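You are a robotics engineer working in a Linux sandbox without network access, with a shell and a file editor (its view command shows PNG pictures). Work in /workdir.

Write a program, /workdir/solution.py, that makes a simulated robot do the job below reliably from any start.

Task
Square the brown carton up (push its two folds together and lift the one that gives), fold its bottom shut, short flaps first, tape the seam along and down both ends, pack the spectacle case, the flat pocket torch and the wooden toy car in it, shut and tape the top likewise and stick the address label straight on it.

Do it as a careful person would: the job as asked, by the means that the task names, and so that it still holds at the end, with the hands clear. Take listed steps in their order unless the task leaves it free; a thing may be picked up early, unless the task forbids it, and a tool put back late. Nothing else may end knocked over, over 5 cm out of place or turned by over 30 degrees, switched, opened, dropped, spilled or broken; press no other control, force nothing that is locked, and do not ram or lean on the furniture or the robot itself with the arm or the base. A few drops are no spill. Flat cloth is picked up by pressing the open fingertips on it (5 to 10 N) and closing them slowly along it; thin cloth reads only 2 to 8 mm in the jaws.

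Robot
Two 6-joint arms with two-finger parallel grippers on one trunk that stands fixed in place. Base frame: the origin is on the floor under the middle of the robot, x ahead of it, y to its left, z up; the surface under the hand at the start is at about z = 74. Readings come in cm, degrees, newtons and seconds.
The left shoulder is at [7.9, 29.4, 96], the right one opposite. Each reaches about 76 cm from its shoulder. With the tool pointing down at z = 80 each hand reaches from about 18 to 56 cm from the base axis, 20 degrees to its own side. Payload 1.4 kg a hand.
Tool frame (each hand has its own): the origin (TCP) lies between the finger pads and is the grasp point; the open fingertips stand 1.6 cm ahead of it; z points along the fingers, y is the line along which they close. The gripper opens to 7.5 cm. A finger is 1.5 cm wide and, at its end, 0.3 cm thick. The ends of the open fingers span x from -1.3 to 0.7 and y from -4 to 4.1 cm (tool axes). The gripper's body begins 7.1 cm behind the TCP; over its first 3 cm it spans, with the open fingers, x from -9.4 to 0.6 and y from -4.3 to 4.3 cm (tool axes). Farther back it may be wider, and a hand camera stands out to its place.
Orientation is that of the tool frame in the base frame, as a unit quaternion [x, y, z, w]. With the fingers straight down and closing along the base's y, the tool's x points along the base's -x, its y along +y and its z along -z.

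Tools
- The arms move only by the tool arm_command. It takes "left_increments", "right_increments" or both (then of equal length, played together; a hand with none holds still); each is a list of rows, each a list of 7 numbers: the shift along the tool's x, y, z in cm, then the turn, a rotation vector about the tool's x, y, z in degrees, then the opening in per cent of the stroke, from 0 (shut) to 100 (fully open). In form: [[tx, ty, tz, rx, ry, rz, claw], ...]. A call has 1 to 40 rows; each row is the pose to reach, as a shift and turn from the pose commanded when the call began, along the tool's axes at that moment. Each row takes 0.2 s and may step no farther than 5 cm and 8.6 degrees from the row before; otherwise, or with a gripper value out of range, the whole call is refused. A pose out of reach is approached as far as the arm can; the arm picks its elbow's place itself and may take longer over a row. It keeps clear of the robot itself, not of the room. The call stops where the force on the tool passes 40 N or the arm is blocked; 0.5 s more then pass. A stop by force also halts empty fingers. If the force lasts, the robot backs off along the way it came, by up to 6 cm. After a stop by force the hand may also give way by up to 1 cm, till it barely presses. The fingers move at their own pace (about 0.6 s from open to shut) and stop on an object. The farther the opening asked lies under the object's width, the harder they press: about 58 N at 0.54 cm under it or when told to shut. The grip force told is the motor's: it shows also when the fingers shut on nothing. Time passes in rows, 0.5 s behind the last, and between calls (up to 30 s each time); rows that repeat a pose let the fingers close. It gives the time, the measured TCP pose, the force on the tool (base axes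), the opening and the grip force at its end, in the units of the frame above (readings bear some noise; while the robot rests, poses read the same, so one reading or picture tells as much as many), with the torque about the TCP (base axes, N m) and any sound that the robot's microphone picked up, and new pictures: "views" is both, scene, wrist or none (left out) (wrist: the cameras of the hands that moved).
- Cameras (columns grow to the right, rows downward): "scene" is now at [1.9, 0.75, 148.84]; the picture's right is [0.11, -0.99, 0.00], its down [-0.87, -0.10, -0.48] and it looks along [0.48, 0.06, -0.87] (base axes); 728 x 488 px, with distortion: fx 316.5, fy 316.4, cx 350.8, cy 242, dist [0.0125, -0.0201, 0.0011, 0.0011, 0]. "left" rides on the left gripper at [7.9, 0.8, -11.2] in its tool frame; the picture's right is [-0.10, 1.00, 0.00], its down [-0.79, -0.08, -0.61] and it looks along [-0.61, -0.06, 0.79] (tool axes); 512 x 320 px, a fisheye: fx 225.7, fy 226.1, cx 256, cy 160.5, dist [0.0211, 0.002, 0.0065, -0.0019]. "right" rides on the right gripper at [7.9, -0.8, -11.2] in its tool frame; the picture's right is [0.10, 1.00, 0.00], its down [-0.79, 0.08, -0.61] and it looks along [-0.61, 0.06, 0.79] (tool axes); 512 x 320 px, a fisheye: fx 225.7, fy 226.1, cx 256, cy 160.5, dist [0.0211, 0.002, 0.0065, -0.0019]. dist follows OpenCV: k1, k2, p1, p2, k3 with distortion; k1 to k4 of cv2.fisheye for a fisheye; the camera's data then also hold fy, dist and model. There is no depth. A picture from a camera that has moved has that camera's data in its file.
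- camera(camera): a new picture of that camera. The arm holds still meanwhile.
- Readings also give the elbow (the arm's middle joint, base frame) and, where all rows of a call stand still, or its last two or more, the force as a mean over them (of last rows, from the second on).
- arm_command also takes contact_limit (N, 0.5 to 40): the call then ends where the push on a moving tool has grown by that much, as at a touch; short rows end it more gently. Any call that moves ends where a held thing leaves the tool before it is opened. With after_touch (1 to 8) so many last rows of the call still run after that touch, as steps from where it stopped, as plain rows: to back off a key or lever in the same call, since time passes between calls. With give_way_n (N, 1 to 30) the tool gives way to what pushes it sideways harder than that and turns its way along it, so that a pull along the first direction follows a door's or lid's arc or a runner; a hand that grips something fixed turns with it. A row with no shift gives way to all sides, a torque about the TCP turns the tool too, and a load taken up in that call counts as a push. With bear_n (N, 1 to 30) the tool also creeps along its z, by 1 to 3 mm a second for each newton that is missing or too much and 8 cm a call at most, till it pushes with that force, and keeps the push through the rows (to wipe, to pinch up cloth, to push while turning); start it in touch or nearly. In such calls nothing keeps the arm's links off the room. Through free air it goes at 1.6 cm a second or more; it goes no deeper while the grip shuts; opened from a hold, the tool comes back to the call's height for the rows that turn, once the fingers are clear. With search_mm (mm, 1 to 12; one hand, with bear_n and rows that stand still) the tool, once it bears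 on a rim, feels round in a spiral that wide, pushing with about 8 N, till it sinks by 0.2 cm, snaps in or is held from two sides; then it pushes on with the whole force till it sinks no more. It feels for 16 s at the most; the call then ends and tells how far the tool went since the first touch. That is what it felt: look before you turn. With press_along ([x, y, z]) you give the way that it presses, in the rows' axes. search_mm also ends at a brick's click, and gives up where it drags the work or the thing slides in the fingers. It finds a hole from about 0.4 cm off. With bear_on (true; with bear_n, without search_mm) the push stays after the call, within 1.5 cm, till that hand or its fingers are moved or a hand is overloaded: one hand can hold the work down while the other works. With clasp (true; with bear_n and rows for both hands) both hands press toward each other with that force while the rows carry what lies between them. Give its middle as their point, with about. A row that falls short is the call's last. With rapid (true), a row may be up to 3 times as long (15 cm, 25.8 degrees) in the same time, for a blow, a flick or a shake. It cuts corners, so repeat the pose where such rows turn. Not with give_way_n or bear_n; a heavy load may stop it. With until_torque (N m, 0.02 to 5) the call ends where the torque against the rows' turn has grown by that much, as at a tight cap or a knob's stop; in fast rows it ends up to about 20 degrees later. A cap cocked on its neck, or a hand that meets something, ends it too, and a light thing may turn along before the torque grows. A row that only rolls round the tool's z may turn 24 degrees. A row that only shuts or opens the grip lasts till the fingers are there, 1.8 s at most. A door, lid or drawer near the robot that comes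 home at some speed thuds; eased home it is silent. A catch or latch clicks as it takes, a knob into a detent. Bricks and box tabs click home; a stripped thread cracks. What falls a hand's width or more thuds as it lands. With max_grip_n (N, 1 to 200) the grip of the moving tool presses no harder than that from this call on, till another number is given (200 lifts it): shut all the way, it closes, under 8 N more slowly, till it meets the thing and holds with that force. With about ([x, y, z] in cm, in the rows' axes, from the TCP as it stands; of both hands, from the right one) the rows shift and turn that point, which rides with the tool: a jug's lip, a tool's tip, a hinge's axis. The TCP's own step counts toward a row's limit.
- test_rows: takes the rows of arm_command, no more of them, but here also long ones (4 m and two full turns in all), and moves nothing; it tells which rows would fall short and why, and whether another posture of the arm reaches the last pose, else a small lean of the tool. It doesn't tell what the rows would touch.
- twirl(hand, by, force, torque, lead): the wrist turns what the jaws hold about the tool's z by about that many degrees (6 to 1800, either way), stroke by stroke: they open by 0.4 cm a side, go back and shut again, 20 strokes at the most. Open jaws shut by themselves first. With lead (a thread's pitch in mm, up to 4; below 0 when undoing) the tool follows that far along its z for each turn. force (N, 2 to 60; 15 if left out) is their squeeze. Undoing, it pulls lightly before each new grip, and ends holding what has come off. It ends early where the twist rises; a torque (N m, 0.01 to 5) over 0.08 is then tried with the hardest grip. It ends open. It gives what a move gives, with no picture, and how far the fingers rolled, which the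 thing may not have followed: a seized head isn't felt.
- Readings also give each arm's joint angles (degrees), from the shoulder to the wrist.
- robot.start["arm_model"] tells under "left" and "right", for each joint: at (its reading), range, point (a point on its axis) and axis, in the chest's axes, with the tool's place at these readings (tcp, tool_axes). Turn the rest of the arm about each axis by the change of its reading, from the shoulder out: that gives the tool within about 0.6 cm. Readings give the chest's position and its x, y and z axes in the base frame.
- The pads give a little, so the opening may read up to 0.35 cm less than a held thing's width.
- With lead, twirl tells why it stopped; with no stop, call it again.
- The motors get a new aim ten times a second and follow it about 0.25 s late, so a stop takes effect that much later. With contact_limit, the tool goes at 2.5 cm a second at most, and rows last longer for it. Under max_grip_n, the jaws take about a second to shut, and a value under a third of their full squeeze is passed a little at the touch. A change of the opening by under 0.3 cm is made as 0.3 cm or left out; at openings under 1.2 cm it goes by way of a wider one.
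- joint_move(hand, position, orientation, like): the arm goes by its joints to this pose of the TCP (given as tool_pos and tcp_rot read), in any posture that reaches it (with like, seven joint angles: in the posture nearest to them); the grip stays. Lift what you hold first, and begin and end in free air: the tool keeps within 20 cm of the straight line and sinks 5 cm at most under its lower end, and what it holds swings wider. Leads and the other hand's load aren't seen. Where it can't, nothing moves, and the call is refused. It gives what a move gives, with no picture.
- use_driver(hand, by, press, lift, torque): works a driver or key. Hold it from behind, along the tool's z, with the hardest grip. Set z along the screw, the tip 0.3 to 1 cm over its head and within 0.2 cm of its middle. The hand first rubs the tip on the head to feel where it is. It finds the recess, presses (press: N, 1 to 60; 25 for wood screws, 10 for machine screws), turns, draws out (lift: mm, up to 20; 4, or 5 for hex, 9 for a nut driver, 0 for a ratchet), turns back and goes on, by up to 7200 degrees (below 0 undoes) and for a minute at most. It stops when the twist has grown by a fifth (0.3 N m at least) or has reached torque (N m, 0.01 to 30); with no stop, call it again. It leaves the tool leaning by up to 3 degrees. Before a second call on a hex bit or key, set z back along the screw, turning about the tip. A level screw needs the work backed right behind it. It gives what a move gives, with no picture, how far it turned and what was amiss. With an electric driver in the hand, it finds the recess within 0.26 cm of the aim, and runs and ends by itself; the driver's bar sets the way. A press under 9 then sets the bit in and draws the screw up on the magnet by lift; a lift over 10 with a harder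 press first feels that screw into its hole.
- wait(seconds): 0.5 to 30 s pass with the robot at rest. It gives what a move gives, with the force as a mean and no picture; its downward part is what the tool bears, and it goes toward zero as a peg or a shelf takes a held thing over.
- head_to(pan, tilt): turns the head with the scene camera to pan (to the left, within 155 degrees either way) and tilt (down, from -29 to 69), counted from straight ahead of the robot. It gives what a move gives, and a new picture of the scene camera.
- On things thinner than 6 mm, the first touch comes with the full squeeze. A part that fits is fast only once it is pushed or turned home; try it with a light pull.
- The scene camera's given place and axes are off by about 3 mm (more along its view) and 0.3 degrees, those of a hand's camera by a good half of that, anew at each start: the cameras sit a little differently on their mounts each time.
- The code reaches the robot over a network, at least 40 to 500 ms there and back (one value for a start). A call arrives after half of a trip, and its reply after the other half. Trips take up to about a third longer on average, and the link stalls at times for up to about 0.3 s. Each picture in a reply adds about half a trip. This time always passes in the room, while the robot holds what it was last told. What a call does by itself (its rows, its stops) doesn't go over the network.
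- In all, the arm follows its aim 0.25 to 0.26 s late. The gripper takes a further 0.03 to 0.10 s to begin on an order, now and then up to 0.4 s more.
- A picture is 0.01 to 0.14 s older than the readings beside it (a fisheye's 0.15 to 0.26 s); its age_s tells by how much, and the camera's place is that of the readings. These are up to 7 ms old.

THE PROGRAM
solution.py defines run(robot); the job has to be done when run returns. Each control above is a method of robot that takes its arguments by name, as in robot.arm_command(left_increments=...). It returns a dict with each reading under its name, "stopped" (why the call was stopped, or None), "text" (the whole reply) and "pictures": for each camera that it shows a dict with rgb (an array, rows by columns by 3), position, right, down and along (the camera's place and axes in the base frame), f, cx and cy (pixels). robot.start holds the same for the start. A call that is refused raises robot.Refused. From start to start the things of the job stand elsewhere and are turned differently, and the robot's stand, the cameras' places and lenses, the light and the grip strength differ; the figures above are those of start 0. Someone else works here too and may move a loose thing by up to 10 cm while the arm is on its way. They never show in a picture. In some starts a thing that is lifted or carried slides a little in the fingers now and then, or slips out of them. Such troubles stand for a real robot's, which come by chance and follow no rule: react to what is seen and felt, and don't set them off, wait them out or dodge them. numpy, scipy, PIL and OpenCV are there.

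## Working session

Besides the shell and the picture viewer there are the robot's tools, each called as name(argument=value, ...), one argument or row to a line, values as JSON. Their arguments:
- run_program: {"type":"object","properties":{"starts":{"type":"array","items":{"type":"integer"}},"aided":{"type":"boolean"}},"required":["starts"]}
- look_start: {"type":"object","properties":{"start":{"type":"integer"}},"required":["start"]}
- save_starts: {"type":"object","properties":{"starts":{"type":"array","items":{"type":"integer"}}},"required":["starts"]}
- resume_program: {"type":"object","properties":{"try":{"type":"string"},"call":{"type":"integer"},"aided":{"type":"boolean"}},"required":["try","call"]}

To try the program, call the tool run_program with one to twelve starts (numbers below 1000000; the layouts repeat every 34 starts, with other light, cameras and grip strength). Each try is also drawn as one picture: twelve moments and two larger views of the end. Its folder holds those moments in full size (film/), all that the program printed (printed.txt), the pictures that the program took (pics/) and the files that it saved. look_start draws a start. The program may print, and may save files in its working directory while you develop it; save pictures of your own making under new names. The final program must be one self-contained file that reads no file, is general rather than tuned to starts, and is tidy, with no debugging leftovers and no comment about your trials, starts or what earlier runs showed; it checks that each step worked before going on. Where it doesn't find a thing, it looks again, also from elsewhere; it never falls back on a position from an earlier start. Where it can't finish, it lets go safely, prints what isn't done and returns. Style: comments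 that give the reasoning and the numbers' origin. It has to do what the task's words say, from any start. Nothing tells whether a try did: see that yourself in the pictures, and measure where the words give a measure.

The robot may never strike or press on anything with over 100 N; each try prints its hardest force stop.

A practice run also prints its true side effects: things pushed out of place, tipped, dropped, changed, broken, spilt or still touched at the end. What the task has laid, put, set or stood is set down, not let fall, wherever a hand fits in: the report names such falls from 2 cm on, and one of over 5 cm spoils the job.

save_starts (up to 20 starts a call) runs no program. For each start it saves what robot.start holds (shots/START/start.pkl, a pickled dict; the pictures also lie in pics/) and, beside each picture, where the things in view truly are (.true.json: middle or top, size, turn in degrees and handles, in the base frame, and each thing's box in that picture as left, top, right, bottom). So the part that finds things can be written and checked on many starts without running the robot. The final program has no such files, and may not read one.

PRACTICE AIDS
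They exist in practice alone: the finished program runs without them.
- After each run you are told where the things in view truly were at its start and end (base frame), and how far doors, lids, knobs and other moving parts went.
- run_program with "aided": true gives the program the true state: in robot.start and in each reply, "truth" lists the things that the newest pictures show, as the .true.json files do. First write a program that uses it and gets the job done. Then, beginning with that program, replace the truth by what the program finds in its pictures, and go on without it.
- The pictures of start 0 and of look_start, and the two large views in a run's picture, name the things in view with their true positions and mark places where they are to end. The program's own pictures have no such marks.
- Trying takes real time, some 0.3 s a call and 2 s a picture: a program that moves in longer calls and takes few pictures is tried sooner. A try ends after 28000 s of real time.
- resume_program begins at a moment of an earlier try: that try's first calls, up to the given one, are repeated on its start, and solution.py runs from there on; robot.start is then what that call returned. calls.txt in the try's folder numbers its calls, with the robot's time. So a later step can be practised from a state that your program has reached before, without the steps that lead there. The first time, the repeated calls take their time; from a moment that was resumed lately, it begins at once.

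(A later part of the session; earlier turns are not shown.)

```bash
cd /workdir; wc -l src/*.py; cat tools/b2; sleep 500; cat /tmp/dry_all.txt | cut -c1-220 | tail -60
```

```text
   350 src/arms.py
    38 src/base0.py
   138 src/dbg.py
   135 src/dev.py
    22 src/e1.py
    39 src/e10.py
    50 src/e11.py
    48 src/e12.py
    58 src/e13.py
    36 src/e14.py
    45 src/e15.py
    53 src/e16.py
    57 src/e17.py
    50 src/e18.py
    47 src/e19.py
    12 src/e2.py
    54 src/e20.py
    38 src/e21.py
    47 src/e22.py
    64 src/e23.py
    59 src/e24.py
    49 src/e25.py
    40 src/e26.py
    29 src/e3.py
     4 src/e30.py
     8 src/e31.py
     5 src/e32.py
     5 src/e33.py
     6 src/e34.py
    25 src/e35.py
    20 src/e4.py
     3 src/e40.py
     9 src/e41.py
    34 src/e42.py
     3 src/e43.py
     8 src/e44.py
     4 src/e45.py
     3 src/e46.py
    12 src/e47.py
     5 src/e48.py
    26 src/e5.py
    29 src/e6.py
    17 src/e7.py
    21 src/e8.py
    30 src/e9.py
   236 src/geo.py
     9 src/head.py
   181 src/model.py
   266 src/see.py
   202 src/steps1.py
   259 src/steps2.py
   591 src/steps3.py
   487 src/steps4.py
   235 src/steps5.py
   158 src/steps6.py
    82 src/steps7.py
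    34 src/x.py
  4575 total
#!/usr/bin/env python3
# tools/b2 RUN [starts]: only troubles, compactly
import sys,glob,re
for d in sorted(glob.glob(f'/workdir/runs/{sys.argv[1]}_start*'),key=lambda d:int(d.split('start')[1])):
    n=d.split('start')[1]
    if sys.argv[2:] and n not in sys.argv[2:]: continue
    L=open(d+'/printed.txt').read().split('\n'); out=[]; last=''
    for i,l in enumerate(L):
        m=re.match(r'(?:== \S+ |  !! margin |)#?(\d+) ',l.replace('  !! margin ','#')) 
        if m: last=m.group(1)
        if l.startswith('Trouble'): out.append(re.sub(r'[;(].*|a move was ','',l[9:])[:60]+' '+re.sub(r":\d+|['\[\] ]",'',L[i+1].replace('   at ','')).replace(',','>')[:90])
        elif l.startswith('   taping:'): out.append(f'#{last} '+l.strip()[:60])
        elif l.startswith(('Not done','The carton is','Traceback')): out.append(l[:60])
        elif 'leant on' in l: out.append('#'+last+' '+re.search(r'the \w+ [\w ]+? leant on[^|]*',l).group(0).replace('leant on something, up to','leant')[:50].strip())
        elif l.startswith('  plan') and float(l.split()[1])<-1: out.append(f'#{last}'+l[:100])
    ded=[]
    for o in out:
        k=re.sub(r'[-\d.]+','',o)
        if ded and ded[-1][0]==k: ded[-1][2]+=1
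        else: ded.append([k,o,1])
    print(f'-- {n} (L{int(n)%34})')
    for k,o,c in (ded if len(ded)<12 else ded[:9]+ded[-2:]): print('  ',o,f'x{c}' if c>1 else '')
```

```bash
cd /workdir; ps aux | grep dry | head -5; cat /tmp/dry_all.txt | cut -c1-220 | tail -60; cat src/steps7.py src/steps1.py
```

```text
agent    27116  0.0  0.0   4320  2644 ?        S    01:21   0:00 grep dry


# ---------------------------------------------------------------- the job
def survey(job):
    job.search(*KINDS)
    job.bench = choose_bench(job)


def form_carton(job):
    if "carton" in job.places:
        square_up(job)
    job.park("right")
    stand_up(job)
    set_square(job)


def drop_flap(job, hand):
    """Opens a pinch on a flap, which springs back halfway. A finger may be under it, so the jaws open only a little."""
    carton = job.carton
    if carton and carton.upper:
        k = min(range(4), key=lambda k: math.dist(job.tip(hand), carton.on_flap(k, carton.upper[k], FLAP / 2)))
        job.carton = carton.folded(k, carton.upper[k] / 2)
    job.jaws(hand, 2.0)


def free_hands(job):
    """Lets go of the carton, takes the hands away and lays down what they hold. A label stays in the fingers."""
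    for hand in HANDS:
        with contextlib.suppress(Stopped):
            if hand in job.held:
                job.move(hand, shifted(job.at(hand), 3 * Z), step=1.2)
            elif job.pinching(hand):
                drop_flap(job, hand)
    for hand in sorted(HANDS, key=lambda h: h in job.held):
        if room(job.body(hand), job.others()) < 0:
            job.back_off(hand)
        if hand in job.held and job.width(hand) > 1.2:
            set_down(job, hand)
        elif hand in job.held:
            let_go(job, hand)
        job.park(hand)


def take_stock(job):
    """Looks again for all that can have moved."""
    job.reserve()
    if "carton" in job.places:
        has_opened(job)
    else:
        see_again(job, 0 if job.carton.shear == 90 else 20)
    job.search(*[name for name in LOOSE if name not in job.packed])


STEPS = [("find the things", survey), ("square the carton up", form_carton),
         ("fold the bottom shut", shut_end), ("tape the bottom", tape_seam),
         ("turn the carton over", turn_over), ("pack the goods", pack),
         ("fold the top shut", shut_end), ("tape the top", tape_seam),
         ("stick the label on", stick_label)]


def attempt(job, step, tries=4):
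    """A step goes on from the state that it finds. So after any trouble it is begun again, with free hands and a new look."""
    for again in range(tries):
        try:
            if again and job.bench is not None:
                free_hands(job)
                take_stock(job)
            step(job)
            return True
        except Exception as trouble:
            print("Trouble:", trouble)
            if TRACE: where(trouble)
    return False


def do_job(job):
    undone = [what for what, _ in itertools.dropwhile(lambda entry: attempt(job, entry[1]), STEPS)]
    attempt(job, free_hands)
    if job.gun_home is not None and not attempt(job, return_gun):
        undone.append("lay the tape gun back")
    attempt(job, free_hands)
    print("Not done: " + "; ".join(undone) if undone else "The carton is packed, taped and labelled.")


# ---------------------------------------------------------------- keeping track
# Both arms turned out to the sides, and head poses (pan, tilt). From the first, the whole table shows.
PARKED = {hand: chain(hand, vec(yaw, -5, 5, 80, 0, 0))[0] for hand, yaw in zip(HANDS, (82, -82))}
HEAD_POSES = [(-12, 58), (20, 55), (-40, 55), (-12, 40)]
OPEN = 7.5
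LOOSE = [*GOODS, "tape gun"]


class Job(Arms):
    """The arms, and what is known about the things on the table."""

    def __init__(self, robot):
        super().__init__(robot)
        self.places, self.colours, self.head = {}, {}, None
        self.held, self.packed = {}, set()  # by hand: a loose thing, the grip on it and where it was taken
        self.outline = self.carton = self.bench = self.gun_home = None
        self.label_grip, self.label_laid = None, False
        self.reserved = np.zeros((0, 4))  # balls round what the coming moves will sweep over

    def put(self, name, T):
        self.places[name], self.blocks[name] = T, KINDS[name].blocks(T)
        if name == "carton":
            self.walls = []

    def remove(self, name):
        self.places.pop(name, None)
        self.blocks.pop(name, None)

    def put_carton(self, carton):
        self.remove("carton")
        self.carton, self.blocks["carton"], self.walls = carton, carton.hull(), carton.blocks()

    def reserve(self, spheres=np.zeros((0, 4))):
        self.reserved = spheres[spheres[:, 2] - spheres[:, 3] < TABLE + 8]

    def others(self, *names):
        return [block for name, blocks in self.blocks.items() if name not in names for block in blocks]

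    def inside_edge(self, points):
        """How far the points all are within the table's edge."""
        return min(cv2.pointPolygonTest(self.outline, (float(p[0]), float(p[1])), True) for p in points)

    def pinching(self, hand):
        return CARD / 3 < self.width(hand) < 1

    def back_off(self, hand):
        """Draws a hand back along its fingers till it is clear of the carton, and away from the arm's limits."""
        for _ in range(4):
            T = self.at(hand)
            out = outward(hand, T)
            goals = [shifted(turned(drawn_back(T, 5.5), cross(Z, out), tilt, apply(T, -4 * Z)), up * Z - inward * out)
                     for tilt in (0, 12, -12) for inward in (0, 1.5, 3) for up in (1.5, 0)]
            with contextlib.suppress(Stopped):
                self.move(hand, max(goals, key=lambda goal: min(5, solve(hand, goal)[1])), step=1.2)
            if room(self.body(hand), self.blocks.get("carton", ())) > 0:
                return

    def park(self, *hands):
        for hand in hands:
            if differ(self.aim[hand], self.at(hand), 2, 8):
                # The hand still bears on something.
                self.move(hand, shifted(self.at(hand), 5 * Z))
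            if gap(self.aim[hand], PARKED[hand])[0] > 1:
                self.travel(hand, PARKED[hand])

    def look(self, camera="scene", head=HEAD_POSES[0]):
        if camera == "scene" and head != self.head:
            reply, self.head = self.call("head_to", pan=head[0], tilt=head[1]), head
        else:
            reply = self.call("camera", camera=camera)
        pic = reply["pictures"][camera]
        colour = table_colour(pic["rgb"])
        if colour is not None:
            self.colours[camera] = colour
        if not self.colours:
            raise Failed("cannot see the table")
        colour = self.colours.get(camera, next(iter(self.colours.values())))
        return Sight(pic, colour, self.at(camera)[:3, 3] if camera in HANDS else None)

    def find(self, name, sight):
        """Looks for a thing where no other one is known to be. Tells whether it showed."""
        known = self.places.get(name)
        if sight.fisheye:
            allowed = sight.draw([prism(known, circle(0, 0, 32), 0, 0)]) > 0
        else:
            allowed = grown(sight.draw([prism(pose(TABLE * Z), self.outline[:, 0], 0, 0)]), 3)
        solids = [solid for n, T in self.places.items() if n != name for solid in KINDS[n].solids(T)]
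        if name == "tape gun" and self.walls:
            solids += self.carton.panels()
        if solids:
            allowed &= ~grown(sight.draw(solids), 3)
        T = KINDS[name].find(sight, allowed)
        if T is not None:
            # The goods are the same from either end: keep the end that was meant.
            turn = 180 if name in GOODS and known is not None and T[:3, 0] @ known[:3, 0] < 0 else 0
            self.put(name, T @ pose(0 * Z, rot(Z, turn)))
        return T is not None

    def gone(self, name, sight):
        """Whether the table shows where a thing lay."""
        outline = sight.draw(KINDS[name].solids(self.places[name])) > 0
        return (outline & sight.mask("table")).sum() > 0.4 * outline.sum()

    def review(self, sight):
        """Finds again the things that have been moved. True if none has."""
        moved = [name for name in LOOSE if name in self.places and self.gone(name, sight)]
        for name in moved:
            self.find(name, sight)
        return not moved

    def search(self, *names):
        """Looks for things with the head, from pose to pose and with the free arms out of the way.

        What is hidden where it was last seen is taken to be there still; a hand looks for itself before it takes it.
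        """
        self.park(*[hand for hand in HANDS if hand not in self.held])
        for head in HEAD_POSES:
            sight = self.look(head=head)
            if self.outline is None:
                self.outline = sight.table()
            names = [name for name in names if not self.find(name, sight)]
            if not names:
                return
        sight = self.look()
        names = [name for name in names if name not in LOOSE or name not in self.places or self.gone(name, sight)]
        if names:
            raise Failed("cannot find the " + ", ".join(names))

    def printed(self, sight):
        """The leaflet's pixels. Its drawings have the card's colour."""
        return grown(sight.draw(KINDS["leaflet"].solids(self.places["leaflet"])), 2)

    def fit_carton(self, sight, guess, shear, around):
        """Fits the carton's place on the table, and its shear within so many degrees. None if it doesn't fit."""
        def model(x, y, yaw, more=0):
            return guess.but(shear=guess.shear + more).moved(vec(x, y, 0), yaw).resting()

        hidden = sight.behind(np.vstack([self.body(hand) for hand in HANDS]), 0.7) & ~sight.mask("table")
        # The goods and the label show amid the card.
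        card = sight.mask("card", "tape")
        hidden |= sight.mask("red", "blue", "lime") | binary_fill_holes(card)
        if self.label_grip or self.label_laid:
            hidden |= grown(sight.mask("grey") & (sight.light > 0.1), 2) & ~sight.mask("table")
        score = np.where(card, ~self.printed(sight), -1.0 * ~hidden)
        shifts = np.linspace(-around, around, 2 * int(around / 2.5) + 1)
        shears = [(more,) for more in np.linspace(-shear, shear, 5)] if shear else [()]
        starts = [(x, y, 0, *more) for x in shifts for y in shifts for more in shears]
        found, share, against = sight.fit(score, lambda *p: model(*p).panels(), starts, (2, 2, 8, 10)[:len(starts[0])])
        drawn = sight.draw(model(*found).panels())
        known = [solid for name, T in self.places.items() for solid in KINDS[name].solids(T)]
        beside = (sight.mask("card") & grown(drawn, 20) & ~grown(drawn | sight.draw(known), 2)).sum() / drawn.sum()
        bare = sight.mask("table")[drawn > 0].mean()
        if TRACE > 1: print("      fit %.2f %.2f %.3f %.3f" % (share, against, beside, bare))
        # Deep shade inside is not of the card's colour either, so a snug outline will also do.
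        fits = against < 0.08 and beside < 0.06 or against < 0.25 and beside + bare < 0.06
        return model(*found) if share > 0.25 and fits else None

    def see_carton(self, guess, shear=0):
        """Looks for the carton near the guess and then up to 10 cm from it, each time from three head poses."""
        for around, head in itertools.product((1.5, 10), HEAD_POSES[:3]):
            sight = self.look(head=head)
            self.review(sight)
            carton = self.fit_carton(sight, guess, shear, around)
            if carton:
                self.put_carton(carton)
                return carton
        return None


def footing(job, place, overhang):
    """How well the carton stands there: away from the feeder and the leaflet, and not farther over the table's edge."""
    body = Block(place @ pose(10 * Z), (LENGTH + 0.7, WIDTH + 0.7, 20))
    free = room(body.balls(), job.blocks["label"] + job.blocks["leaflet"])
    return min(free, 6) + 2 * min(job.inside_edge(corners(body)) + overhang, 0)


def choose_bench(job):
    """Where the carton is to stand for folding and packing.

    By the joints' ranges, both hands can pinch its flaps if its seam heads -57 degrees through (46, -23). Nearer to the
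    robot, the seam has to be farther right and more across, or the left hand would meet the robot's stand.
    """
    def place(nearer, aside, turn):
        return lying(46 - nearer, -23 - 0.13 * nearer * abs(nearer) + aside, -57 - 0.8 * nearer - 0.17 * nearer ** 2 + turn)

    def worth(nearer, aside, turn):
        return footing(job, place(nearer, aside, turn), -1) - 0.25 * abs(nearer) - 0.3 * abs(aside) - 0.2 * abs(turn)

    return place(*max(itertools.product(range(-3, 7), (-4, -2, 0, 2, 4), (-5, 0, 5)), key=lambda choice: worth(*choice)))


def taping_place(job):
    """Around (42.5, -19.5) and with a heading of -48 degrees, the gun reaches both ends and the arms pass each other."""
    return max((lying(42.5 + x, -19.5 + y, -48) for x in (-2, 0, 1.5, 3) for y in (-3, 0, 2)),
               key=lambda T: footing(job, T, 2) - 0.5 * math.dist(T[:2, 3], (42.5, -19.5)))


def bench_room(job):
    """The part of the table that the carton takes up at the bench, with room for shearing it and for the tape gun."""
    return Block(job.bench @ pose(-1.5 * X), (41, 23, 40))
```

```bash
cd /workdir; for i in $(seq 56); do pgrep -f dry_bg >/dev/null || break; sleep 10; done; cat /tmp/dry_all.txt | cut -c1-200 | tail -70
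```

```text
0: cpu 38 46 -23 -57 moves 6 open 37 -19 -89 -> 41 -30 -119 | 1: cpu 47 46 -23 -57 moves 6 open 50 -17 -82 -> 50 -18 -100 | 2: cpu 109 46 -23 -57 moves 5 slid 47 -34 -110 open 47 -34 -110 | 3: cpu 41 
margin left tape_once => 5:-1.1 7:-1.1 8:-1.1 10:-1.1 11:-1.1 16:-1.1 24:-1.1 32:-1.1 
margin left off_flap => 5:-2.0 7:-2.0 8:-2.8 10:-2.0 11:-2.0 16:-2.0 24:-2.0 32:-2.0 
move the flat pocket torch None -  => 5:-99.0 
FAILED Failed('found no way to move the flat pocket torch') 1396', 'take_good:1346', 'take:1269', 'plan:1392'] => 5 
reach the carton's folds l label@7 r q3@0 => 6:-1.0 
stand the carton up l work11/ball23@2 => 6:-0.3 
move the wooden toy car  => 8:-1.3 
reach the carton's folds l label@7 r tape gun@1 => 9:-1.1 
stand the carton up l own@0 => 9:-0.5 
hold the short flaps r q5@2 => 9:-0.1 9:-0.1 
take a long flap by its end l work3/ball8@3 => 9:-0.1 12:-0.1 25:-0.1 
stand the carton up l work6/ball23@9 => 12:-1.0 
slide the carton l label@5 r reach@0 => 25:-1.5 
reach the carton's folds l own@1 r own@5 => 31:-0.5 
move the flat pocket torch  => 32:-1.9 
reach the carton's folds l own@1 r q3@0 => 33:-0.4 
```

```bash
cd /workdir; ./build e40; tail -5 solution.py; cp -r src /tmp/src_083
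```

```text
        print('     cmd',st[0],round(st[1]),'true',w[:1],'tilt',c['tilt'],'z',c['centre'][2],'slack %.1f'%s.slack(),*[(j.tip(h)[2]-s.unloaded(h)[2]).round(1) for h in HANDS],*[j.force(h)[1:].round() for h in HANDS])
Squeeze.follow=follow
def main(job):
    global TRACE; TRACE=1; KEEP['label']=1
    do_job(job); mark('done')
```

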